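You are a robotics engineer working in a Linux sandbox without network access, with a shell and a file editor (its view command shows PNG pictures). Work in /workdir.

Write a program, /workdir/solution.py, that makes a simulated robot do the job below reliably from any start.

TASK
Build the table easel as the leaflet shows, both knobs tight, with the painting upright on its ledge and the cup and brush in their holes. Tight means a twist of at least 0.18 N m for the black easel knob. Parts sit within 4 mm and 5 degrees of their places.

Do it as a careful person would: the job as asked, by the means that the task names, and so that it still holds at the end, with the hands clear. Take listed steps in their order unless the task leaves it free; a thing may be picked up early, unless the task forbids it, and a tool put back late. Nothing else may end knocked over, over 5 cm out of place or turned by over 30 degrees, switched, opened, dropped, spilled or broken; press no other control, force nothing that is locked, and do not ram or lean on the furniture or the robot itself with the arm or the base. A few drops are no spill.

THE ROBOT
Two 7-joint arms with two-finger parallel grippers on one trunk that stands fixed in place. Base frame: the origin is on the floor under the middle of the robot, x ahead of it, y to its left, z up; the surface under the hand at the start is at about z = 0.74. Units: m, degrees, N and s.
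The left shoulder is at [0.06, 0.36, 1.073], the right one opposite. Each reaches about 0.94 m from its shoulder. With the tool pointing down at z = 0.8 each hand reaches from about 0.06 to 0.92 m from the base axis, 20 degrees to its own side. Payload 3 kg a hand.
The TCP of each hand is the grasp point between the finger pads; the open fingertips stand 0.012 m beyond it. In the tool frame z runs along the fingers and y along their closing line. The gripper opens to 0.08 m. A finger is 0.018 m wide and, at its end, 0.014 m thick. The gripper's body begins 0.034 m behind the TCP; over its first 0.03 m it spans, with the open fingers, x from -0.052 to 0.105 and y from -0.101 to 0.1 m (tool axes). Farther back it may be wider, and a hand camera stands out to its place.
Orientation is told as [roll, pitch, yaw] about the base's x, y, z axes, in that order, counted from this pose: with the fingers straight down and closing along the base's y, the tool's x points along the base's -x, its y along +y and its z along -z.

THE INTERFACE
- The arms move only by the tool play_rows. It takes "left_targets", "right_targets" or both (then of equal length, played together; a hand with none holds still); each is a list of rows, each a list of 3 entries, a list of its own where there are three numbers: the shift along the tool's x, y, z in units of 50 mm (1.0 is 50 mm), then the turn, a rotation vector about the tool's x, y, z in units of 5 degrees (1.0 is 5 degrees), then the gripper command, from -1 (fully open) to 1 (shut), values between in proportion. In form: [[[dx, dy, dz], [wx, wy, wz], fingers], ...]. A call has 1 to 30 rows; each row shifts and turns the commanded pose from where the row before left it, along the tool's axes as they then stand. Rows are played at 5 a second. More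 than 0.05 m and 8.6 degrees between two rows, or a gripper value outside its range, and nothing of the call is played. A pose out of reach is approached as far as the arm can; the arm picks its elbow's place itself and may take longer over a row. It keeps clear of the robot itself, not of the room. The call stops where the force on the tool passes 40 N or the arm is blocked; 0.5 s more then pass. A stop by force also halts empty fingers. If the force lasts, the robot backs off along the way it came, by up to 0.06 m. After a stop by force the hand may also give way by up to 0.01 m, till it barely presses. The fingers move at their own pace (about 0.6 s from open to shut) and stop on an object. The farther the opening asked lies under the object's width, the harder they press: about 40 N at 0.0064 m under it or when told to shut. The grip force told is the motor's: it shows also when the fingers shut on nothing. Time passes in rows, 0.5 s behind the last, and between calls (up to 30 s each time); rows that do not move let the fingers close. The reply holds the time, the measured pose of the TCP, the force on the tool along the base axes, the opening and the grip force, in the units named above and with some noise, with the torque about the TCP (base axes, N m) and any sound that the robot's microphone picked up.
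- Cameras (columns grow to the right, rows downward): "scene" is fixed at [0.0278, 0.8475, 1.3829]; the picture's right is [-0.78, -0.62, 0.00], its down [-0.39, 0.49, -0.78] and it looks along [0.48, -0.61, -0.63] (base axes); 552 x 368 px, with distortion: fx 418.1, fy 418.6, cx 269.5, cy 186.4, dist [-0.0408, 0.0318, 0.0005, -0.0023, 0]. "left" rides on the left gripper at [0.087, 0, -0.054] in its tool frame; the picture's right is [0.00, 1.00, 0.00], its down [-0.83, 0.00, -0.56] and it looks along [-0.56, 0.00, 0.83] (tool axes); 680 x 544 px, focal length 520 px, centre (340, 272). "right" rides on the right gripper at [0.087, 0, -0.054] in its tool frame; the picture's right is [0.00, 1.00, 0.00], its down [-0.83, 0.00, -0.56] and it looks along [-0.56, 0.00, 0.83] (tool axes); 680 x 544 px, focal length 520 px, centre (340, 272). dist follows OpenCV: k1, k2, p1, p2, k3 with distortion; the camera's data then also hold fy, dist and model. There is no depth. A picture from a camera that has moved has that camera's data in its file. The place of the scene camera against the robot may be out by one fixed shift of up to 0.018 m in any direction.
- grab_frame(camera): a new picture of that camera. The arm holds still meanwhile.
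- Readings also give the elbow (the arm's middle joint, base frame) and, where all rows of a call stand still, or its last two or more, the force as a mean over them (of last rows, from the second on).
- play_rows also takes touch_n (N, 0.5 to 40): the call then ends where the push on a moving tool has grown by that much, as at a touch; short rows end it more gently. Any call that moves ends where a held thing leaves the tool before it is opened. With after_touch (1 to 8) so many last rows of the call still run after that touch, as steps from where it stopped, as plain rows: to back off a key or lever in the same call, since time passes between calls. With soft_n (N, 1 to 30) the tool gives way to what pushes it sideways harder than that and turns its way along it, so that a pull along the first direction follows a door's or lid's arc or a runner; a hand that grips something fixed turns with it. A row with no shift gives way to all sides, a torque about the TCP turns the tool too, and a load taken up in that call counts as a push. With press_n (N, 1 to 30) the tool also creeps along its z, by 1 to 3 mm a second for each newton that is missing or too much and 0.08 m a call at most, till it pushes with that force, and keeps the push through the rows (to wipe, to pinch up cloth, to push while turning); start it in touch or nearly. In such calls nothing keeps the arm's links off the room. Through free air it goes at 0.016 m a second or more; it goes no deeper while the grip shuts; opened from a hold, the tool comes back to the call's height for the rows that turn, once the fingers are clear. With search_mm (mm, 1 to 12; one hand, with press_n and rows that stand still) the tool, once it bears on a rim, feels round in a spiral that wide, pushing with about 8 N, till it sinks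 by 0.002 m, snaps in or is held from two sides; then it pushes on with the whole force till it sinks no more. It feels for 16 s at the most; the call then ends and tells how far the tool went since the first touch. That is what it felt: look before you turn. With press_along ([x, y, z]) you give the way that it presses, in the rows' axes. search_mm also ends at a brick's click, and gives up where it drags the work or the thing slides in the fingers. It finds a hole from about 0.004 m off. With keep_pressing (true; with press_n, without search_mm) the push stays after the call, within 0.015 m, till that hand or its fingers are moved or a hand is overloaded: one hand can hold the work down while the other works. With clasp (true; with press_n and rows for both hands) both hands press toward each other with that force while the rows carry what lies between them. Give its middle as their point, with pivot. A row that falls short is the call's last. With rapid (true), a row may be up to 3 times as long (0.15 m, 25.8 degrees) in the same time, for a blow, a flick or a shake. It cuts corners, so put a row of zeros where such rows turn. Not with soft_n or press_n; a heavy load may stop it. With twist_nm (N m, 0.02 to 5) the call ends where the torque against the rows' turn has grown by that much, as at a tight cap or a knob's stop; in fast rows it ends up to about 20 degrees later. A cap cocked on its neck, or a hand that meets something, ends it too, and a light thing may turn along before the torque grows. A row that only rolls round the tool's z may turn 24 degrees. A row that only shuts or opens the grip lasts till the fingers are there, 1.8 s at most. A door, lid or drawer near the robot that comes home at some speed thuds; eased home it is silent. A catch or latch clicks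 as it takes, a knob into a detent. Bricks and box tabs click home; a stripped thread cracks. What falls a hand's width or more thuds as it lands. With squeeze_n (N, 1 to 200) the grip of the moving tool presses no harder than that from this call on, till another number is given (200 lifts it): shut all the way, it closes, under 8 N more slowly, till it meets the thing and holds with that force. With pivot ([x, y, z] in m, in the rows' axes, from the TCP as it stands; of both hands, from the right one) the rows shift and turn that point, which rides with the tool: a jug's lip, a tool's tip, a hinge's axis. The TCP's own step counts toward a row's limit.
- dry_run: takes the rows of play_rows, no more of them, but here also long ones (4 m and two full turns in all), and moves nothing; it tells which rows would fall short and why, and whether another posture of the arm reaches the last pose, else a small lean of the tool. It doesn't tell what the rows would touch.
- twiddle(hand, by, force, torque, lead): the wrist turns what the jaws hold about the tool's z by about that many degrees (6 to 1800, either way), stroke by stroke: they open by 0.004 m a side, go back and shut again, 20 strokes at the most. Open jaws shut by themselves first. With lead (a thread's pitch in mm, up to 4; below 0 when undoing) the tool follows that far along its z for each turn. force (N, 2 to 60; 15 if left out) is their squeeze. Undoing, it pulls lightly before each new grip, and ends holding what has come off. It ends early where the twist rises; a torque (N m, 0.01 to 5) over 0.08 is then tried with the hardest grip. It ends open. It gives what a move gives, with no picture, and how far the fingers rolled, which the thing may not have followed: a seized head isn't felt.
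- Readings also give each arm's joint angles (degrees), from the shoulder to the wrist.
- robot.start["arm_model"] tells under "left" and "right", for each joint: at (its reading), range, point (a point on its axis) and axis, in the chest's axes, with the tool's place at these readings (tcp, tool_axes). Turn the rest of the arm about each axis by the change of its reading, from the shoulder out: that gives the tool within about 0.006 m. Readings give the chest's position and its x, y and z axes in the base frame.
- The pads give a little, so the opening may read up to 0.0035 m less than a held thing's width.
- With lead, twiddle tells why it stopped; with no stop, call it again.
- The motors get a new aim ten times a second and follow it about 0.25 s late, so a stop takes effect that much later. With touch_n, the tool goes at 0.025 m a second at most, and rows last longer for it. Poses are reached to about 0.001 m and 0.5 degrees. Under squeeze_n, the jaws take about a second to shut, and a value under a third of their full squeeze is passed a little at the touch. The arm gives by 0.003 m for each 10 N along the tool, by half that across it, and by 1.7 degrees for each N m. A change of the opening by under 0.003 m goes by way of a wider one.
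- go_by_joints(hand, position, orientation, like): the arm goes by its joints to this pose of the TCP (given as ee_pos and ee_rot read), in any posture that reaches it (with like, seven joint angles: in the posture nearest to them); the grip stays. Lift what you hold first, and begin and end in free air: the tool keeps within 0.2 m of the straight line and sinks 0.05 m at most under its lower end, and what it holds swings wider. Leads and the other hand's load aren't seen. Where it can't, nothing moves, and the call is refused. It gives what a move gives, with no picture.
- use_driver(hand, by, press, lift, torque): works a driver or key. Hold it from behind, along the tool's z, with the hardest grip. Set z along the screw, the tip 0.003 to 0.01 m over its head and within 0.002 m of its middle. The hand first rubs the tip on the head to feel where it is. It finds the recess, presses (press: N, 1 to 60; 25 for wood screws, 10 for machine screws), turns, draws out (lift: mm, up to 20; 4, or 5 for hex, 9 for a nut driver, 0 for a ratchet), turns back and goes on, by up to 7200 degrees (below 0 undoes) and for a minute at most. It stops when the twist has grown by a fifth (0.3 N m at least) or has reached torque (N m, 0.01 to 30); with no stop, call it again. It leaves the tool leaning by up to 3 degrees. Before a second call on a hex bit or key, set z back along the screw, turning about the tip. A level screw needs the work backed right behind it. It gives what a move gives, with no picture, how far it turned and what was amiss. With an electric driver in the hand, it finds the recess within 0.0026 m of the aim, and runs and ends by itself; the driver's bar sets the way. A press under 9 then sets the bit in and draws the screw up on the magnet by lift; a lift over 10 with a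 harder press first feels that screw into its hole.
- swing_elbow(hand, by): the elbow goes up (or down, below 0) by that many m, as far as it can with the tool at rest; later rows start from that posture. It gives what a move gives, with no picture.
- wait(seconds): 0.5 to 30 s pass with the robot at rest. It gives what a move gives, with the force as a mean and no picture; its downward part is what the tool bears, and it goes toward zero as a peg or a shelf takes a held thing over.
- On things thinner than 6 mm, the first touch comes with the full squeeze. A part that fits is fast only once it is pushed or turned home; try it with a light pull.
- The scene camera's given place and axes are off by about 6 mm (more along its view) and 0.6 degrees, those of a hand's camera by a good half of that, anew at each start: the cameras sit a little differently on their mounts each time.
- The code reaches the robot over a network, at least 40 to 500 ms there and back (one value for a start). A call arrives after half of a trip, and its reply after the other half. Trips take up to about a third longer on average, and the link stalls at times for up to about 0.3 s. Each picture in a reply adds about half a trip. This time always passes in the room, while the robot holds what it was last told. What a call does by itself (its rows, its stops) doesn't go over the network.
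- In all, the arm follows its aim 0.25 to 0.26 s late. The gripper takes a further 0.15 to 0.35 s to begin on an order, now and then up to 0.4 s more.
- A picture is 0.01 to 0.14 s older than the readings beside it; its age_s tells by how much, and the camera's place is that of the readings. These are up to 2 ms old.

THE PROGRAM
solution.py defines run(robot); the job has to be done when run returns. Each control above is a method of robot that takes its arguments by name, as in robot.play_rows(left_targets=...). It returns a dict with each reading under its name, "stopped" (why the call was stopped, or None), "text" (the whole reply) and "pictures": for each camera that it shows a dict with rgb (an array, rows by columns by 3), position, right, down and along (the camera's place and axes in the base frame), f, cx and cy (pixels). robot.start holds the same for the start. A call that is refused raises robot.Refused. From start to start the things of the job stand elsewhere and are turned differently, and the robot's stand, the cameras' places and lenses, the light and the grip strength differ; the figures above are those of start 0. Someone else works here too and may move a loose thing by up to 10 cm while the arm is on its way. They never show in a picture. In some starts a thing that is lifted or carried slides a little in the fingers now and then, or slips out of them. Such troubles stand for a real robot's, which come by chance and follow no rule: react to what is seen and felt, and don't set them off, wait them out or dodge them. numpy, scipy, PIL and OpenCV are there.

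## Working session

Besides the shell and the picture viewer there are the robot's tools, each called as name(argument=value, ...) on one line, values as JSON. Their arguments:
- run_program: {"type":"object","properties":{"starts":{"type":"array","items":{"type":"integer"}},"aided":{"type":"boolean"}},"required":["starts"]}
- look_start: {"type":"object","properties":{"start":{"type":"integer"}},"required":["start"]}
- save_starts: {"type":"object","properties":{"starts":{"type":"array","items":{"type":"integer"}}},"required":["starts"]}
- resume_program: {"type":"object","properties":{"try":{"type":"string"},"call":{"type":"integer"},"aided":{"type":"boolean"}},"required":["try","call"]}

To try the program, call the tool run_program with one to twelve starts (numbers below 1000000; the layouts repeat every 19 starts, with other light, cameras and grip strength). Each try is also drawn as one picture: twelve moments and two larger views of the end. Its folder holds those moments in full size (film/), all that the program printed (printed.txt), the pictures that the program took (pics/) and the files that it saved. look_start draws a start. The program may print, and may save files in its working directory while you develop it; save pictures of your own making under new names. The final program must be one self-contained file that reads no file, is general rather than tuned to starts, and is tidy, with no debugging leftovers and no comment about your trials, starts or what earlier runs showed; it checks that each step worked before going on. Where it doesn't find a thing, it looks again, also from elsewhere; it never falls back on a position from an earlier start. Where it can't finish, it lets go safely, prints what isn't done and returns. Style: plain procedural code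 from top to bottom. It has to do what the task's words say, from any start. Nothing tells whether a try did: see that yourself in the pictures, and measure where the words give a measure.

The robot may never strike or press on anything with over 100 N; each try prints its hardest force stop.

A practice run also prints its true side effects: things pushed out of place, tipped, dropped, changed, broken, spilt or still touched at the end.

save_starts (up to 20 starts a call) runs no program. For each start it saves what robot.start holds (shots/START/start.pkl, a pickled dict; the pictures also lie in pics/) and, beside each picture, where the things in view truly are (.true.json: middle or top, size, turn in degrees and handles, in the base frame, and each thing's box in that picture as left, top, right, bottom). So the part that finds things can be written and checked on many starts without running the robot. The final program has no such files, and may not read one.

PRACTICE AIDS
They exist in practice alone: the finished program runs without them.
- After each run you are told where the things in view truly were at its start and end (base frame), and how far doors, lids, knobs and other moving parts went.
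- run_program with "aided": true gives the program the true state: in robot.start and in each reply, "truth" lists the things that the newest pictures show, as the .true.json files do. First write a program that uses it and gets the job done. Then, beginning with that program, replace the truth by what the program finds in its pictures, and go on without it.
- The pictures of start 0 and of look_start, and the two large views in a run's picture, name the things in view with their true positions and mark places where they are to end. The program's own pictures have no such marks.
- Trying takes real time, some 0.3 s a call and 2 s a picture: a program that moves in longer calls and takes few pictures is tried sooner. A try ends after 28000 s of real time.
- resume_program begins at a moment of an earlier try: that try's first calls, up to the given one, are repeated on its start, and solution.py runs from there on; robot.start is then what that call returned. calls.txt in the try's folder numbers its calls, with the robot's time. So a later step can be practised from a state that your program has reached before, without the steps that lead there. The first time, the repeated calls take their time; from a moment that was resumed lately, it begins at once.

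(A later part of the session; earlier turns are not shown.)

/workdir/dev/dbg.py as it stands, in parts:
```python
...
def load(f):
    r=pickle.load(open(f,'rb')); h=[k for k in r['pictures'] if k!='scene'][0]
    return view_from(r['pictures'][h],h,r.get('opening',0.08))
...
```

```bash
cd /workdir; ls -la . src dev runs; wc -l src/*.py dev/*.py
```

```text
.:
total 64
drwxr-xr-x  8 agent agent  4096 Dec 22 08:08 .
drwxr-xr-x 22 root  root   4096 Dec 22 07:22 ..
drwxr-xr-x  3 agent agent  4096 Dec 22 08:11 dev
drwxr-xr-x  2 agent agent  4096 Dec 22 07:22 pics
drwxr-xr-x 12 agent agent  4096 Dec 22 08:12 runs
drwxr-xr-x 21 agent agent  4096 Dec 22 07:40 shots
-rw-r--r--  1 agent agent 25104 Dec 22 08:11 solution.py
drwxr-xr-x  2 agent agent  4096 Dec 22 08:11 src
drwxr-xr-x  3 agent agent  4096 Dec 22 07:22 start0

dev:
total 20120
drwxr-xr-x 3 agent agent    4096 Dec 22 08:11 .
drwxr-xr-x 8 agent agent    4096 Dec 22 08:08 ..
drwxr-xr-x 2 agent agent    4096 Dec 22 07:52 __pycache__
-rw-r--r-- 1 agent agent 2522037 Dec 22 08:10 a.png
-rw-r--r-- 1 agent agent   20305 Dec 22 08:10 all_dump.py
-rw-r--r-- 1 agent agent 1609549 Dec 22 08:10 b.png
-rw-r--r-- 1 agent agent     490 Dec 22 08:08 build.py
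-rw-r--r-- 1 agent agent 2001364 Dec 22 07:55 c.png
-rw-r--r-- 1 agent agent     619 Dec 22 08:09 cal0.pkl
-rw-r--r-- 1 agent agent 2066755 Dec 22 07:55 d.png
-rw-r--r-- 1 agent agent    2534 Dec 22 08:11 dbg.py
-rw-r--r-- 1 agent agent    1300 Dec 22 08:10 dims.py
-rw-r--r-- 1 agent agent     224 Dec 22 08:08 env.py
-rw-r--r-- 1 agent agent 1493250 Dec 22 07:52 l0.png
-rw-r--r-- 1 agent agent 1596466 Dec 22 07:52 l1.png
-rw-r--r-- 1 agent agent 1515833 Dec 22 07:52 l2.png
-rw-r--r-- 1 agent agent    1578 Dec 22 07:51 lib0.py
-rw-r--r-- 1 agent agent 2394248 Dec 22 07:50 m0.png
-rw-r--r-- 1 agent agent 2386909 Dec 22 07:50 m12.png
-rw-r--r-- 1 agent agent  401202 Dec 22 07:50 m18.png
-rw-r--r-- 1 agent agent 2479185 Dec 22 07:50 m6.png
-rw-r--r-- 1 agent agent    1047 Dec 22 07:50 mont.py
-rw-r--r-- 1 agent agent     898 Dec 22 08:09 t_cal.py
-rw-r--r-- 1 agent agent    2810 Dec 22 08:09 t_cal2.py
-rw-r--r-- 1 agent agent    2311 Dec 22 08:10 t_dim.py
-rw-r--r-- 1 agent agent     650 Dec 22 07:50 tab.py
-rw-r--r-- 1 agent agent     651 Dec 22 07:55 tile.py
-rw-r--r-- 1 agent agent   29676 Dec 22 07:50 truth.txt
-rw-r--r-- 1 agent agent     438 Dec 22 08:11 x_survey.py

runs:
total 48
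drwxr-xr-x 12 agent agent 4096 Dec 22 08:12 .
drwxr-xr-x  8 agent agent 4096 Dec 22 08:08 ..
drwxr-xr-x  3 agent agent 4096 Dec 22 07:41 002_start1
drwxr-xr-x  4 agent agent 4096 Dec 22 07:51 003_start0
drwxr-xr-x  4 agent agent 4096 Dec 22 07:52 004_start0
drwxr-xr-x  4 agent agent 4096 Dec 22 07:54 005_start0
drwxr-xr-x  4 agent agent 4096 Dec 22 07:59 006_start0
drwxr-xr-x  4 agent agent 4096 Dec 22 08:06 007_start0
drwxr-xr-x  4 agent agent 4096 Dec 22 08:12 008_start1
drwxr-xr-x  4 agent agent 4096 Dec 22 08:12 008_start10
drwxr-xr-x  4 agent agent 4096 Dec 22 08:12 008_start2
drwxr-xr-x  4 agent agent 4096 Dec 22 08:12 008_start3

src:
total 40
drwxr-xr-x 2 agent agent 4096 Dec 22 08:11 .
drwxr-xr-x 8 agent agent 4096 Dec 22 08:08 ..
-rw-r--r-- 1 agent agent 6379 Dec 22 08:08 10_geometry.py
-rw-r--r-- 1 agent agent  248 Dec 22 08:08 15_hand.py
-rw-r--r-- 1 agent agent 1917 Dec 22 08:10 20_kit.py
-rw-r--r-- 1 agent agent 9905 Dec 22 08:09 30_fit.py
-rw-r--r-- 1 agent agent 3679 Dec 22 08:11 40_motion.py
  164 src/10_geometry.py
    6 src/15_hand.py
   24 src/20_kit.py
  188 src/30_fit.py
   99 src/40_motion.py
  418 dev/all_dump.py
   10 dev/build.py
   45 dev/dbg.py
   25 dev/dims.py
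    4 dev/env.py
   38 dev/lib0.py
   19 dev/mont.py
   15 dev/t_cal.py
   49 dev/t_cal2.py
   29 dev/t_dim.py
   13 dev/tab.py
   13 dev/tile.py
    7 dev/x_survey.py
 1166 total
```

```bash
cd /workdir; cat src/00*.py src/10_geometry.py src/15_hand.py src/20_kit.py
```

```text
"""Builds the table easel: finds the parts with the hand cameras, then follows the leaflet step by step."""
import itertools

import cv2
import numpy as np
from scipy.spatial import ConvexHull
from scipy.spatial.transform import Rotation

MM = 0.001
X, Y, Z = np.eye(3)
HANDS = ("left", "right")


# ---------------------------------------------------------------- frames

def turn(axis, degrees):
    return Rotation.from_rotvec(np.asarray(axis, float) * np.radians(degrees)).as_matrix()


def frame(position=(0, 0, 0), rotation=None):
    pose = np.eye(4)
    pose[:3, 3] = position
    if rotation is not None:
        pose[:3, :3] = rotation
    return pose


def frame_mm(x, y, z, rotation=None):
    return frame(np.array([x, y, z]) * MM, rotation)


def inverse(pose):
    return frame(-pose[:3, :3].T @ pose[:3, 3], pose[:3, :3].T)


def apply(pose, points):
    return np.asarray(points) @ pose[:3, :3].T + pose[:3, 3]


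def shifted(pose, by):
    return frame(pose[:3, 3] + by, pose[:3, :3])


def unit(vectors):
    return vectors / np.maximum(np.linalg.norm(vectors, axis=-1, keepdims=True), 1e-12)


def turn_between(first, second):
    """Rotation vector (base axes, radians) that takes the first pose's axes to the second's."""
    return Rotation.from_matrix(second[:3, :3] @ first[:3, :3].T).as_rotvec()


def gap(first, second):
    """Distance (m) and angle (degrees) between two poses."""
    return np.linalg.norm(first[:3, 3] - second[:3, 3]), np.degrees(np.linalg.norm(turn_between(first, second)))


def small_move(step):
    return frame(step[:3], Rotation.from_rotvec(step[3:]).as_matrix())


def align(source, target):
    """The shortest rotation that takes one direction to another."""
    axis = np.cross(source, target)
    return turn(unit(axis), np.degrees(np.arctan2(np.linalg.norm(axis), source @ target)))


def yaw_of(direction):
    return np.degrees(np.arctan2(direction[1], direction[0]))


def wrap(degrees):
    return (degrees + 180) % 360 - 180


# ---------------------------------------------------------------- shapes (given in mm, kept in m)

def solid(corners, edges=None):
    corners = np.asarray(corners, float) * MM
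    planes = np.unique(ConvexHull(corners).equations.round(7) + 0.0, axis=0)
    middle = (corners.min(0) + corners.max(0)) / 2
    return {"planes": planes, "corners": corners, "middle": middle,
            "radius": np.linalg.norm(corners - middle, axis=1).max(),
            "edges": [(corners[a], corners[b]) for a, b in edges or []]}


def prism(outline, axis, low, high, sharp=True):
    """A convex outline in the two other axes, drawn out along one axis."""
    n = len(outline)
    corners = [np.insert(np.array(point, float), axis, level) for level in (low, high) for point in outline]
    edges = [(i + k, (i + 1) % n + k) for i in range(n) for k in (0, n)] + [(i, i + n) for i in range(n)]
    return solid(corners, edges if sharp else None)


def box(x0, x1, y0, y1, z0, z1, sharp=True):
    return prism([(x0, y0), (x1, y0), (x1, y1), (x0, y1)], 2, z0, z1, sharp)


def circle(radius, count):
    angles = np.arange(count) * 2 * np.pi / count
    return radius * np.column_stack([np.cos(angles), np.sin(angles)])


def cylinder(radius, z0, z1):
    return prism(circle(radius, 12), 2, z0, z1, sharp=False)


def rectangle(x, y, z, width, depth):
    corners = [np.array([x + a * width / 2, y + b * depth / 2, z]) * MM for a, b in ((-1, -1), (1, -1), (1, 1), (-1, 1))]
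    return [(corners[i], corners[(i + 1) % 4]) for i in range(4)]


def depth_in(piece, points):
    """Signed distance of points from a convex piece; negative inside."""
    return (points @ piece["planes"][:, :3].T + piece["planes"][:, 3]).max(-1)


def along_line(start, end, spacing):
    count = max(1, int(round(np.linalg.norm(end - start) / spacing)))
    return start + ((np.arange(count) + 0.5) / count)[:, None] * (end - start)


def skin_of(piece, spacing):
    """Points that cover the surface of a convex piece."""
    corners = piece["corners"]
    points = []
    for a, b, c in corners[ConvexHull(corners).simplices]:
        count = int(max(np.linalg.norm(b - a), np.linalg.norm(c - a), np.linalg.norm(c - b)) / spacing * 2) + 1
        i, j = np.nonzero(np.add.outer(np.arange(count + 1), np.arange(count + 1)) <= count)
        points.append(a + np.outer(i / count, b - a) + np.outer(j / count, c - a))
    points = np.vstack([corners] + points)
    first = np.unique(np.round(points / spacing).astype(int), axis=0, return_index=True)[1]
    return points[np.union1d(first, np.arange(len(corners)))]


def shape(solids, lines=(), rings=(), rods=(), spacing=2.0):
    """A part's model: convex pieces, and points on the edges that a camera can see.

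    rings are (centre, axis, radius); rods are (z0, z1, radius0, radius1) about the part's z.
    """
    spacing *= MM
    points, tangents = [np.zeros((0, 3))], [np.zeros((0, 3))]
    for start, end in [edge for piece in solids for edge in piece["edges"]]:
        run, tangent = along_line(start, end, spacing), unit(end - start)
        around = circle(0.2 * MM, 16) @ turn(Z, 7)[:2, :2] @ align(Z, tangent)[:, :2].T if tangent[2] > -0.99 else \
            circle(0.2 * MM, 16) @ turn(Z, 7)[:2, :2] @ np.eye(3)[:2]
        filled = np.min([depth_in(piece, run[:, None] + around) for piece in solids], axis=0) < 0
        run = run[~np.isin(filled.sum(1), (8, 16))]
        points.append(run)
        tangents.append(np.tile(tangent, (len(run), 1)))
    for start, end in lines:
        points.append(along_line(start, end, min(spacing, 2 * MM)))
        tangents.append(np.tile(unit(end - start), (len(points[-1]), 1)))
    for centre, axis, radius in rings:
        spokes = circle(1, max(12, int(2 * np.pi * radius / 1.5))) @ align(Z, axis)[:, :2].T
        points.append((np.array(centre) + radius * spokes) * MM)
        tangents.append(np.cross(axis, spokes))
    flanks = [along_line(np.array([z0, r0]) * MM, np.array([z1, r1]) * MM, 1.5 * MM) for z0, z1, r0, r1 in rods]
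    corners = np.vstack([piece["corners"] for piece in solids])
    return {"solids": solids, "points": np.vstack(points), "tangents": np.vstack(tangents),
            "flanks": np.vstack([np.zeros((0, 2))] + flanks), "corners": corners,
            "middle": (corners.min(0) + corners.max(0)) / 2,
            "skin": np.vstack([skin_of(piece, 6 * MM) for piece in solids])}


# ---------------------------------------------------------------- the hand (tool frame)

DOWN = np.diag([-1.0, 1.0, -1.0])
FINGER_SHADOW = [box(-11, 11, -1, 16, -16, 13), prism([(2, -12), (16, -12), (28, -30), (28, -40), (2, -40)], 0, -12, 12)]


# ---------------------------------------------------------------- the kit
# Axes of every part as it sits in the easel: x to the right, y to the back, z up.

SHAPES = {
    "base": shape([box(-118, 118, -88, 88, 0, 26)],
                  lines=[edge for x in (-85, 85) for edge in rectangle(x, 22, 26, 20.8, 24.8) + rectangle(x, 57, 26, 11, 31)],
                  rings=[((-95, -62, 26), Z, 4.35), ((80, -58, 26), Z, 20.8)], spacing=4),
    "upright": shape([box(-10, 4.5, -12, 12, 0, 198), box(4.5, 10, -12, 12, 0, 73), box(4.5, 10, -12, -3.65, 73, 198),
                      box(4.5, 10, 3.65, 12, 73, 198), cylinder(2.5, 198, 217)],
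                     rings=[((x, 0, 56), X, 3.4) for x in (-10, 10)], rods=[(199, 215, 2.5, 2.5)], spacing=2.5),
    "brace": shape([prism([(0, 0), (45, 0), (45, 8), (10, 35), (0, 35)], 0, -5, 5), box(-5, 5, 8, 38, -12, 0)], spacing=1.5),
    "peg": shape([cylinder(7, -22, 0), cylinder(3, 0, 20)], rings=[((0, 0, -22), Z, 6.5), ((0, 0, 0), Z, 6.8), ((0, 0, 20), Z, 2.2)],
                 rods=[(-21, -1, 7, 7), (1, 18.5, 3, 3)]),
    "ledge": shape([box(-112, 112, -46, -13, 0, 13), box(-74, 74, -13, 13, 0, 13), box(-112, -96, -13, 13, 0, 13),
                    box(96, 112, -13, 13, 0, 13), box(-112, 112, 13, 21, 0, 34), box(-112, 112, -46, -40, 13, 21)], spacing=3),
    "slat": shape([box(-80, 80, -3, 3, 0, 39)], spacing=2.5),
    "rail": shape([box(-104, 104, -14, 14, 0, 12)], rings=[((x, 0, z), Z, 4) for x in (-85, 85) for z in (0, 12)], spacing=2.5),
    "knob": shape([cylinder(13.5, 0, 14)], rings=[((0, 0, z), Z, r) for z in (0, 14) for r in (13.3, 3)], rods=[(1, 13, 13.5, 13.5)]),
    "painting": shape([box(-52.5, 52.5, -2, 2, 0, 150)], spacing=2.5),
    "cup": shape([cylinder(20, 0, 34)], rings=[((0, 0, 0), Z, 20), ((0, 0, 34), Z, 20), ((0, 0, 34), Z, 17)], rods=[(1, 33, 20, 20)]),
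    "brush": shape([cylinder(4, 0, 154)], rods=[(0, 130, 4, 4)]),
}
cat: 'src/00*.py': No such file or directory
```

```bash
cd /workdir; cat src/30_fit.py src/40_motion.py dev/dbg.py dev/build.py dev/env.py dev/x_survey.py
```

```text
# ---------------------------------------------------------------- fitting a model to pictures

state = {"mount": {hand: np.eye(4) for hand in HANDS}}


def given_pose(picture):
    axes = np.column_stack([picture["right"], picture["down"], picture["along"]])
    return frame(picture["position"], Rotation.from_matrix(axes).as_matrix())


def view_from(picture, hand, opening):
    """What the fitting needs of one picture of a hand's camera."""
    rgb = np.asarray(picture["rgb"], np.float32)
    return {"hand": hand, "given": given_pose(picture), "tool": given_pose(picture) @ inverse(state["bracket"][hand]),
            "f": picture["f"], "centre": np.array([picture["cx"], picture["cy"]]) - 0.5, "opening": opening,
            "rgb": rgb, "tone": cv2.GaussianBlur(np.sqrt(rgb + 10), (0, 0), 0.7)}


def tool_pose(reply, hand):
    angles = Rotation.from_euler("xyz", reply[hand + "_ee_rot"], degrees=True).as_matrix()
    return frame(reply[hand + "_ee_pos"], angles @ DOWN)


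def camera_of(view):
    return view["given"] @ state["mount"][view["hand"]]


def project(view, points):
    local = apply(inverse(camera_of(view)), points)
    return local[..., :2] / np.maximum(local[..., 2:], 1e-4) * view["f"] + view["centre"], local


def in_picture(view, pixels, local, border=3):
    height, width = view["rgb"].shape[:2]
    return (local[..., 2] > 0.02) & (pixels > border).all(-1) & (pixels < (width - border, height - border)).all(-1)


def hidden(eye, points, bodies):
    """Which points are hidden from the eye by (pose, pieces, growth) bodies."""
    blocked = np.zeros(len(points), bool)
    for pose, pieces, growth in bodies:
        back = inverse(pose)
        start = apply(back, eye)
        rays = apply(back, points) - start
        length = np.linalg.norm(rays, axis=1)
        for piece in pieces:
            offset = piece["middle"] - start
            near = offset @ offset - (rays @ offset / length) ** 2 < (piece["radius"] + abs(growth)) ** 2
            near = np.nonzero(near & ~blocked)[0]
            if len(near):
                normals = piece["planes"][:, :3]
                rate = rays[near] @ normals.T
                cross = (growth - normals @ start - piece["planes"][:, 3]) / np.where(rate == 0, 1e-12, rate)
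                enter = np.maximum(np.where(rate < 0, cross, 0).max(1), 0)
                blocked[near] = enter < np.minimum(np.where(rate >= 0, cross, 1).min(1), 1)
    return blocked


def finger_bodies(tool, opening):
    return [(tool @ frame(rotation=turn(Z, angle)) @ frame((0, opening / 2, 0)), FINGER_SHADOW, 0.0) for angle in (0, 180)]


def visible_edges(view, parts, others):
    """Edge points and tangents (base frame) of (kind, pose) parts that this view shows."""
    eye = camera_of(view)[:3, 3]
    points, tangents, spacing = [], [], []
    for kind, pose in parts:
        model = SHAPES[kind]
        points.append(apply(pose, model["points"]))
        tangents.append(model["tangents"] @ pose[:3, :3].T)
        if len(model["flanks"]):
            local = apply(inverse(pose), eye)
            facing = unit(local * (1, 1, 0))
            height, radius = model["flanks"][:, :1], model["flanks"][:, 1:]
            sine = np.minimum(radius / max(np.hypot(*local[:2]), 1e-6), 1)
            for side in (-1, 1):
                spoke = sine * facing + side * np.sqrt(1 - sine ** 2) * np.cross(Z, facing)
                points.append(apply(pose, height * Z + radius * spoke)[sine[:, 0] < 0.9])
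                tangents.append(np.tile(pose[:3, 2], (len(points[-1]), 1)))
    points, tangents = np.vstack(points), np.vstack(tangents)
    keep = in_picture(view, *project(view, points)) & (np.abs((unit(points - eye) * tangents).sum(1)) < 0.985)
    points, tangents = points[keep], tangents[keep]
    bodies = [(pose, SHAPES[kind]["solids"], -0.15 * MM) for kind, pose in list(parts) + list(others)]
    keep = ~hidden(eye, points, bodies + finger_bodies(view["tool"], view["opening"]))
    return points[keep], tangents[keep]


def edge_profiles(view, points, tangents, reach):
    """Contrast across each edge point at half-pixel steps, and how the point moves across the edge."""
    pixels, local = project(view, points)
    ahead = project(view, points + tangents * 0.5 * MM)[0] - pixels
    along = unit(ahead)
    across = along[:, ::-1] * (1, -1)
    steps = np.arange(-2 * reach - 1, 2 * reach + 2) / 2
    tones = 0
    for offset in (-1.5, 0, 1.5):
        grid = (pixels[:, None] + steps[:, None] * across[:, None] + offset * along[:, None]).astype(np.float32)
        tones = tones + cv2.remap(view["tone"], grid, None, cv2.INTER_LINEAR, borderMode=cv2.BORDER_REPLICATE) / 3
    slope = tones[:, 2:] - tones[:, :-2]
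    grey = slope.mean(-1, keepdims=True)
    contrast = np.sqrt(grey[..., 0] ** 2 + 3 * ((slope - grey) ** 2).sum(-1))
    gain = np.column_stack([across, -(across * local[:, :2]).sum(1) / local[:, 2]]) * (view["f"] / local[:, 2:])
    weight = np.minimum(1, np.linalg.norm(ahead, axis=1) * 4 / 4.0)
    return contrast, gain @ camera_of(view)[:3, :3].T, weight


def edge_peaks(contrast):
    """Sub-pixel places and strengths of the contrast peaks of each profile."""
    left, middle, right = contrast[:, :-2], contrast[:, 1:-1], contrast[:, 2:]
    is_peak = (middle >= left) & (middle > right) & (middle > 0.07)
    fine = 0.5 * (left - right) / np.minimum(left - 2 * middle + right, -1e-6)
    places = (np.arange(middle.shape[1]) - (middle.shape[1] - 1) / 2 + np.clip(fine, -1, 1)) / 2
    return places, np.where(is_peak, middle ** 2 / (middle ** 2 + 0.25 ** 2), 0)


def twist_rates(points, gain, pivot):
    local, gain = apply(inverse(pivot), points), gain @ pivot[:3, :3]
    return np.hstack([gain, np.cross(local, gain)])


def best_start(contrast, rates, weight, spread):
    """Searches the whole prior for the move that puts the edge points on the most contrast."""
    rng = np.random.default_rng(0)
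    pick = rng.permutation(len(rates))[:350]
    score = (contrast[pick] / (contrast[pick] + 0.4) * weight[pick, None]).astype(np.float32)
    rates, middle = rates[pick], (contrast.shape[1] - 1) / 2
    steps = np.vstack([np.zeros(6), rng.normal(size=(2500, 6)) * spread])
    for blur in (4.0, 2.5, 1.5, 1.0, 0.7):
        soft = cv2.GaussianBlur(score, (0, 0), sigmaX=blur, sigmaY=0.01)
        soft[:, [0, -1]] = 0
        index = np.clip(steps @ rates.T * 2 + middle + 0.5, 0, 2 * middle).astype(int)
        value = soft[np.arange(len(pick)), index].sum(1) / weight[pick].sum() - 0.004 * ((steps / spread) ** 2).sum(1)
        best = steps[np.argsort(-value)[:40]]
        scatter = np.linalg.inv(rates.T @ rates / len(pick) / (0.35 * blur) ** 2 + np.diag(4 / spread ** 2))
        steps = np.vstack([best, np.repeat(best, 25, 0) + rng.normal(size=(1000, 6)) @ np.linalg.cholesky(scatter).T])
    return best[0]


def spread_of(shift_mm, turn_degrees):
    return np.r_[np.ones(3) * shift_mm * MM, np.radians(np.ones(3) * turn_degrees)]


def fit(parts, views, pivot, spread, others=(), calibrate=False, search=True):
    """Moves rigidly joined (kind, pose) parts until their edges lie on those in the views.

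    spread is how far they may be off, along and about the pivot's axes. With calibrate the cameras' mounts are
    fitted too. Returns the move (base frame), the share of edge points that match, and the remaining uncertainty.
    """
    step = np.zeros(6)
    hands = [hand for hand in HANDS if calibrate and any(view["hand"] == hand for view in views)]
    prior = np.concatenate([spread] + [spread_of(4, 0.5)] * len(hands))
    stages = ([None] if search else []) + ([8.0, 5.0, 3.0] if calibrate else []) + [2.0, 1.2, 0.8]
    for scale in stages:
        move = pivot @ small_move(step) @ inverse(pivot)
        placed = [(kind, move @ pose) for kind, pose in parts]
        reach = 36 if scale is None else int(2.5 * scale + 3)
        contrast, rates, weight = [], [], []
        for view in views:
            points, tangents = visible_edges(view, placed, others)
            if len(points):
                profile, gain, share = edge_profiles(view, points, tangents, reach)
                mounts = [-twist_rates(points, gain, camera_of(view)) * (hand == view["hand"]) for hand in hands]
                contrast.append(profile)
                rates.append(np.hstack([twist_rates(points, gain, shifted(pivot, pivot[:3, :3] @ step[:3]))] + mounts))
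                weight.append(share)
        if sum(map(len, weight)) < 12:
            return np.eye(4), 0.0, spread
        contrast, rates, weight = np.vstack(contrast), np.vstack(rates), np.concatenate(weight)
        if scale is None:
            step = best_start(contrast, rates[:, :6], weight, spread)
            continue
        places, strength = edge_peaks(contrast)
        so_far = np.concatenate([step] + [np.r_[state["mount"][hand][:3, 3], turn_between(np.eye(4), state["mount"][hand])] for hand in hands])
        change = np.zeros(len(prior))
        for _ in range(8):
            miss = places - (rates @ change)[:, None]
            match = strength * np.exp(-0.5 * (miss / scale) ** 2)
            chosen = np.arange(len(miss)), match.argmax(1)
            trust = match[chosen] * weight / max(1.0, 0.5 * scale) ** 2 * min(1.0, 300 / weight.sum()) ** 0.5
            normal = rates.T @ (rates * trust[:, None]) + np.diag(prior ** -2)
            change = np.linalg.solve(normal, rates.T @ (trust * places[chosen]) - so_far / prior ** 2)
        step = np.r_[step[:3] + change[:3], (Rotation.from_rotvec(change[3:6]) * Rotation.from_rotvec(step[3:])).as_rotvec()]
        for i, hand in enumerate(hands):
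            state["mount"][hand] = state["mount"][hand] @ small_move(change[6 * i + 6:6 * i + 12])
    quality = (weight * (match[chosen] > 0.2)).sum() / weight.sum()
    return pivot @ small_move(step) @ inverse(pivot), quality, np.sqrt(np.diag(np.linalg.inv(normal)))[:6]


# ---------------------------------------------------------------- moving

def call(name, **arguments):
    reply = getattr(state["robot"], name)(**arguments)
    state["read"].update(reply)
    note_call(name, arguments, reply)  #DBG
    return reply


def tool(hand):
    return tool_pose(state["read"], hand)


def opening(hand):
    return state["read"][hand + "_grip_width"]


def joints(hand):
    return np.array(state["read"][hand + "_joint angles"], float)


def posed(position, spin=0.0, lean=(0, 0, 0)):
    """A tool pose: fingers down, spun about the vertical, then leaned by a rotation vector (degrees)."""
    return frame(position, turn(lean, 1) @ turn(Z, spin) @ DOWN)


def spin_and_lean(pose):
    lean = align(-Z, pose[:3, 2])
    return yaw_of(lean.T @ -pose[:3, 0]), np.degrees(Rotation.from_matrix(lean).as_rotvec())


def line(start, end, step=0.04, angle=7.0, laps=0):
    """Poses from start (left out) to end; laps adds full turns to the spin."""
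    (spin0, lean0), (spin1, lean1) = spin_and_lean(start), spin_and_lean(end)
    spin = wrap(spin1 - spin0) + 360 * laps
    shift = end[:3, 3] - start[:3, 3]
    count = int(np.ceil(max(np.linalg.norm(shift) / step, np.hypot(abs(spin), 1.2 * np.linalg.norm(lean1 - lean0)) / angle, 1e-6)))
    return [posed(start[:3, 3] + t * shift, spin0 + t * spin, lean0 + t * (lean1 - lean0)) for t in np.arange(1, count + 1) / count]


def rows_to(hand, poses):
    rows = []
    for before, after in zip([state["aim"][hand]] + poses, poses):
        step = inverse(before) @ after
        rows.append([(step[:3, 3] / 0.05).tolist(), (np.degrees(turn_between(np.eye(4), step)) / 5).tolist(), state["grip"][hand]])
    return rows


def play(hand, poses, **options):
    """Plays a list of poses; returns why the arm stopped early, or None."""
    for first in range(0, len(poses), 30):
        part = poses[first:first + 30]
        reply = call("play_rows", **{hand + "_targets": rows_to(hand, part)}, **options)
        if reply["stopped"]:
            state["aim"][hand] = aim_after_stop(hand, [state["aim"][hand]] + part, reply["stopped"])
            return reply["stopped"]
        state["aim"][hand] = part[-1]
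    return None


def aim_after_stop(hand, poses, reason):
    if "on the row's line" not in reason:
        return tool(hand)
    nearest = min(poses, key=lambda pose: gap(pose, tool(hand))[0])
    way = unit(poses[-1][:3, 3] - poses[0][:3, 3])
    return shifted(nearest, way * (way @ (tool(hand)[:3, 3] - nearest[:3, 3])))


def move(hand, end, step=0.04, angle=7.0, **options):
    return play(hand, line(state["aim"][hand], end, step, angle), **options)


def nudge(hand, by, step=0.02, **options):
    return move(hand, shifted(state["aim"][hand], by), step, **options)


def set_grip(hand, width, **options):
    state["grip"][hand] = float(np.clip(1 - width / 0.04, -1, 1))
    return play(hand, [state["aim"][hand]], **options)


def look(hand):
    view = view_from(call("grab_frame", camera=hand)["pictures"][hand], hand, opening(hand))
    keep_view(view)  #DBG
    return view


def eye_pose(hand, target, distance, spin, lean):
    """The tool pose that puts a point in the middle of the hand's picture."""
    camera = posed((0, 0, 0), spin, lean) @ state["bracket"][hand]
    return posed(target - camera[:3, 3] - distance * camera[:3, 2], spin, lean)


def start_up(robot):
    state.update(robot=robot, read=dict(robot.start), mount={hand: np.eye(4) for hand in HANDS}, grip={hand: -1.0 for hand in HANDS})
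    state["aim"] = {hand: tool(hand) for hand in HANDS}
    state["bracket"] = {hand: inverse(tool(hand)) @ given_pose(robot.start["pictures"][hand]) for hand in HANDS}

import pickle
np.set_printoptions(precision=2,suppress=True,linewidth=200)
def load(f):
    r=pickle.load(open(f,'rb')); h=[k for k in r['pictures'] if k!='scene'][0]
    return view_from(r['pictures'][h],h,r.get('opening',0.08))
def use_start(i):
    d=pickle.load(open('/workdir/shots/%d/start.pkl'%i,'rb'))
    state['bracket']={h:inverse(tool_pose(d,h))@given_pose(d['pictures'][h]) for h in HANDS}; state['mount']={h:np.eye(4) for h in HANDS}
    return d
def draw(view,parts,others=(),z=2,crop=False,pad=25,size=None,fingers=False):
    im=view['rgb'][...,::-1].astype(np.uint8)
    px=project(view,visible_edges(view,parts,others)[0])[0] if parts else np.zeros((0,2))
    x0=y0=0
    if crop and len(px):
        c=(px.min(0)+px.max(0))/2; s=int((px.max(0)-px.min(0)).max()+2*pad); s=min(s,680)
        x0,y0=int(c[0]-s/2),int(c[1]-s/2)
        im=cv2.warpAffine(im,np.float32([[1,0,-x0],[0,1,-y0]]),(s,s)); z=(size or 480)/s
    im=cv2.resize(im,None,fx=z,fy=z,interpolation=cv2.INTER_CUBIC)
    for p in px: cv2.circle(im,tuple(int(round(v*16)) for v in ((p-(x0,y0)+0.5)*z-0.5)),14,(255,255,0),-1,cv2.LINE_AA,4)
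    if fingers:
        for pose,pieces,g in finger_bodies(view['tool'],view['opening']):
            for pc in pieces:
                for a,b in pc['edges']:
                    q=(project(view,apply(pose,[a,b]))[0]-(x0,y0)+0.5)*z
                    cv2.line(im,tuple(q[0].astype(int).tolist()),tuple(q[1].astype(int).tolist()),(255,0,255),1)
    if crop: im=cv2.resize(im,(size or 480,size or 480))
    return np.ascontiguousarray(im[::-1,::-1])
def sheet(ims,cols,out):
    ims=list(ims)
    while len(ims)%cols: ims.append(ims[0]*0)
    cv2.imwrite(out,np.vstack([np.hstack(ims[i:i+cols]) for i in range(0,len(ims),cols)]))
def p6(T):
    return np.r_[T[:3,3]*1000,Rotation.from_matrix(T[:3,:3]).as_euler('xyz',degrees=True)]
DBG={'n':0,'v':0}
def note_call(name,arguments,reply):
    DBG['n']+=1
def keep_view(view):
    DBG['v']+=1; view['id']=DBG['v']
    d={k:v for k,v in view.items() if k not in('rgb','tone')}; d['rgb']=view['rgb'].astype(np.uint8); d['bracket']=state['bracket']; d['mount']=dict(state['mount']); d['call']=DBG['n']
    d['things']={k:dict(v) for k,v in state.get('things',{}).items()}
    pickle.dump(d,open('v%03d.pkl'%DBG['v'],'wb'))
def loadv(f,mount=False):
    d=pickle.load(open(f,'rb')); d['rgb']=d['rgb'].astype(np.float32); d['tone']=cv2.GaussianBlur(np.sqrt(d['rgb']+10),(0,0),0.7); state['bracket']=d['bracket']
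    if mount: state['mount']=dict(d['mount'])
    return d
import sys,glob,re
def text(extra=None,final=False):
    s=''.join(open(f).read() for f in sorted(glob.glob('/workdir/src/*.py')))
    if final: s=''.join(l for l in s.splitlines(True) if '#DBG' not in l)
    if extra: s+='\n\n'+''.join(open(e).read()+'\n' for e in extra)
    return s
if __name__=='__main__':
    a=sys.argv[1:]
    if a==['final']: open('/workdir/solution.py','w').write(text(final=True))
    else: open('/workdir/solution.py','w').write(text(['/workdir/dev/dbg.py']+a))
import sys; sys.path.insert(0,'/workdir/dev')
import build
exec(compile(build.text(['/workdir/dev/dbg.py']),'/workdir/dev/all_dump.py','exec'))
open('/workdir/dev/all_dump.py','w').write(build.text(['/workdir/dev/dbg.py']))
def run(robot):
    start_up(robot)
    for hand in HANDS: nudge(hand,Z*(1.17-tool(hand)[2,3]),0.045)
    move('right',posed((0.45,-0.45,1.2)))
    for hand,ys in (('left',(0.20,0.58)),('right',(-0.36,-0.03))):
        for (x,y,z,lean) in [(0.46,ys[0],1.22,26),(0.60,ys[0]+0.05,1.19,22),(0.58,ys[1]-0.05,1.19,22),(0.46,ys[1],1.22,26)]:
            move(hand,posed((x,y,z),0,Y*lean)); look(hand); print(tool(hand)[:3,3]*1000,joints(hand))
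```

```bash
cd /workdir; cat > dev/tv.py <<'E'
import sys,pickle,cv2,numpy as np
out,cols,scale=sys.argv[1],int(sys.argv[2]),float(sys.argv[3])
ims=[]
for f in sys.argv[4:]:
    d=pickle.load(open(f,'rb')); im=np.ascontiguousarray(d['rgb'][::-1,::-1,::-1]); im=cv2.resize(im,None,fx=scale,fy=scale,interpolation=cv2.INTER_AREA if scale<1 else cv2.INTER_CUBIC)
    cv2.putText(im,f.split('/')[-1][:-4],(3,14),0,0.5,(0,255,255),1); ims.append(im)
while len(ims)%cols: ims.append(ims[0]*0)
cv2.imwrite(out,np.vstack([np.hstack(ims[i:i+cols]) for i in range(0,len(ims),cols)]))
E
python3 dev/tv.py dev/a.png 4 0.7 runs/008_start1/v00*.pkl; python3 dev/tv.py dev/b.png 4 0.7 runs/008_start2/v00*.pkl; cat runs/008_start1/printed.txt; head -c 3000 dev/truth.txt
```

```text
[ 459.8  199.8 1219.8] [  9.3  -6.6   7.8 101.9   8.7 109.5  18.1]
[ 599.3  250.3 1190. ] [  6.   13.9   4.6  80.3   3.1 107.4  11.1]
[ 579.5  530.3 1190.9] [ -9.9  12.7  -6.9  82.1  -4.7 106.3 -17.3]
[ 460.5  579.9 1219.9] [-13.1  -2.7 -10.2  97.6 -11.  108.9 -24.7]
[ 458.8 -359.9 1220.3] [  0.1 -11.2   0.  106.6  -0.1 110.3   0.1]
[ 598.1 -310.5 1190.5] [  2.5  12.1   2.4  82.6   1.3 107.2   5.2]
[ 578.9  -81.3 1189.9] [ 16.5  21.2  11.   70.6   6.  108.2  28.6]
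[ 458.4  -29.9 1219.8] [ 20.    7.2  14.7  86.2  13.  108.2  36.5]
[(368, 552, 3), (368, 552, 3), (368, 552, 3), (368, 552, 3), (368, 552, 3), (368, 552, 3)]
[(368, 552, 3), (368, 552, 3), (368, 552, 3), (368, 552, 3), (368, 552, 3), (368, 552, 3)]
[(368, 552, 3), (368, 552, 3), (368, 552, 3), (368, 552, 3), (368, 552, 3), (368, 552, 3)]
[(368, 552, 3)]
0 [0.4534, 0.2715, 1.0505] [0.5741, -0.2373, 1.0766] [0.0278 0.8475 1.3829] 520.5 (544, 680, 3) [0.0, -0.0, 1.073] dict_keys(['position', 'right', 'down', 'along', 'f', 'cx', 'cy', 'age_s', 'rgb'])
    black easel knob [0.344, -0.06, 0.747] [0.028, 0.027, 0.014] 90.0 0 [0.74, 0.754] 
    easel base [0.592, 0.234, 0.753] [0.236, 0.176, 0.026] -89.0 0 [0.74, 0.766] 
    easel brace [0.555, -0.175, 0.77] [0.01, 0.045, 0.047] -90.0 0 [0.747, 0.794] 
    easel brace [0.555, -0.13, 0.77] [0.01, 0.045, 0.047] -90.0 0 [0.747, 0.794] 
    easel ledge [0.607, 0.501, 0.768] [0.224, 0.067, 0.034] -178.0 1 [0.748, 0.788] 
    easel slat [0.53, -0.015, 0.765] [0.16, 0.006, 0.039] -90.0 0 [0.746, 0.785] 
    easel slat [0.575, -0.015, 0.765] [0.16, 0.006, 0.039] -90.0 0 [0.746, 0.785] 
    easel slat [0.62, -0.015, 0.765] [0.16, 0.006, 0.039] -90.0 0 [0.746, 0.785] 
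    easel top rail [0.503, 0.428, 0.758] [0.208, 0.028, 0.012] -3.0 0 [0.752, 0.764] 
    easel upright [0.515, 0.596, 0.762] [0.02, 0.024, 0.217] -1.0 90 [0.752, 0.772] 
    easel upright [0.518, 0.648, 0.762] [0.02, 0.024, 0.217] -1.0 90 [0.752, 0.772] 
    flower painting [0.67, -0.015, 0.821] [0.105, 0.004, 0.15] -90.0 0 [0.746, 0.896] 
    purple brush [0.66, -0.16, 0.823] [0.01, 0.01, 0.154] -90.0 0 [0.746, 0.9] 
    red ledge peg [0.474, -0.056, 0.753] [0.014, 0.014, 0.042] -180.0 90 [0.745, 0.761] 
    red ledge peg [0.474, 0.026, 0.753] [0.014, 0.014, 0.042] 0.0 90 [0.745, 0.761] 
    teal dipper [0.466, -0.174, 0.763] [0.04, 0.04, 0.034] -108.0 0 [0.746, 0.78] 
1 [0.5039, 0.2268, 1.0615] [0.5954, -0.347, 0.9989] [-0.2577  0.8742  1.5584] 520.5 (544, 680, 3) [0.0, -0.0, 1.073] dict_keys(['position', 'right', 'down', 'along', 'f', 'cx', 'cy', 'age_s', 'rgb'])
    black easel knob [0.581, -0.242, 0.753] [0.028, 0.027, 0.014] 22.0 3 [0.745, 0.762] 
    easel base [0.559, 0.178, 0.753] [0.236, 0.176, 0.026] 1.0 0 [0.74, 0.766] 
    easel brace [0.655, -0.225, 0.77] [0.01, 0.045, 0.047] -90.0 0 [0.747, 0.794] 
    easel brace [0.655, -0.18, 0.77] [0.01, 0.045, 0.047] -90.0 0 [0.747, 0.794] 
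    easel ledge [0.615, 0.477, 0.769] [0.224, 0.067, 0.034] 178.0 0 [0.752, 0.786] 
    easel slat [0.63, -0.065, 0.765] [0.16, 0.006, 0.039] -90.0 0 [0.746, 0.785] 
    easel slat [0.675, -0.065, 0.765] [0.16, 0.006, 0.039] -90.0 0 [0.746, 0.785] 
    easel slat [0.72, -0.065, 0.765] [0.16, 0.006, 0.039] -90.0 0 [0.746, 0.785] 
    easel top rail [0.634, 0.337, 0.751] [0.208, 0.028, 0.012] -2.0 25 [0.74, 0.763] 
    easel upright [0.622, 0.554, 0.762] [0.02, 0.024, 0.217] 10.0 90 [0.752, 0.772] 
    easel upright [0.624, 0.606, 0.762] [0.02, 0.024, 0.217] 10.0 90 [0.752, 0.772] 
    flower painting [0.77, -0.065, 0.821] [0.1
```

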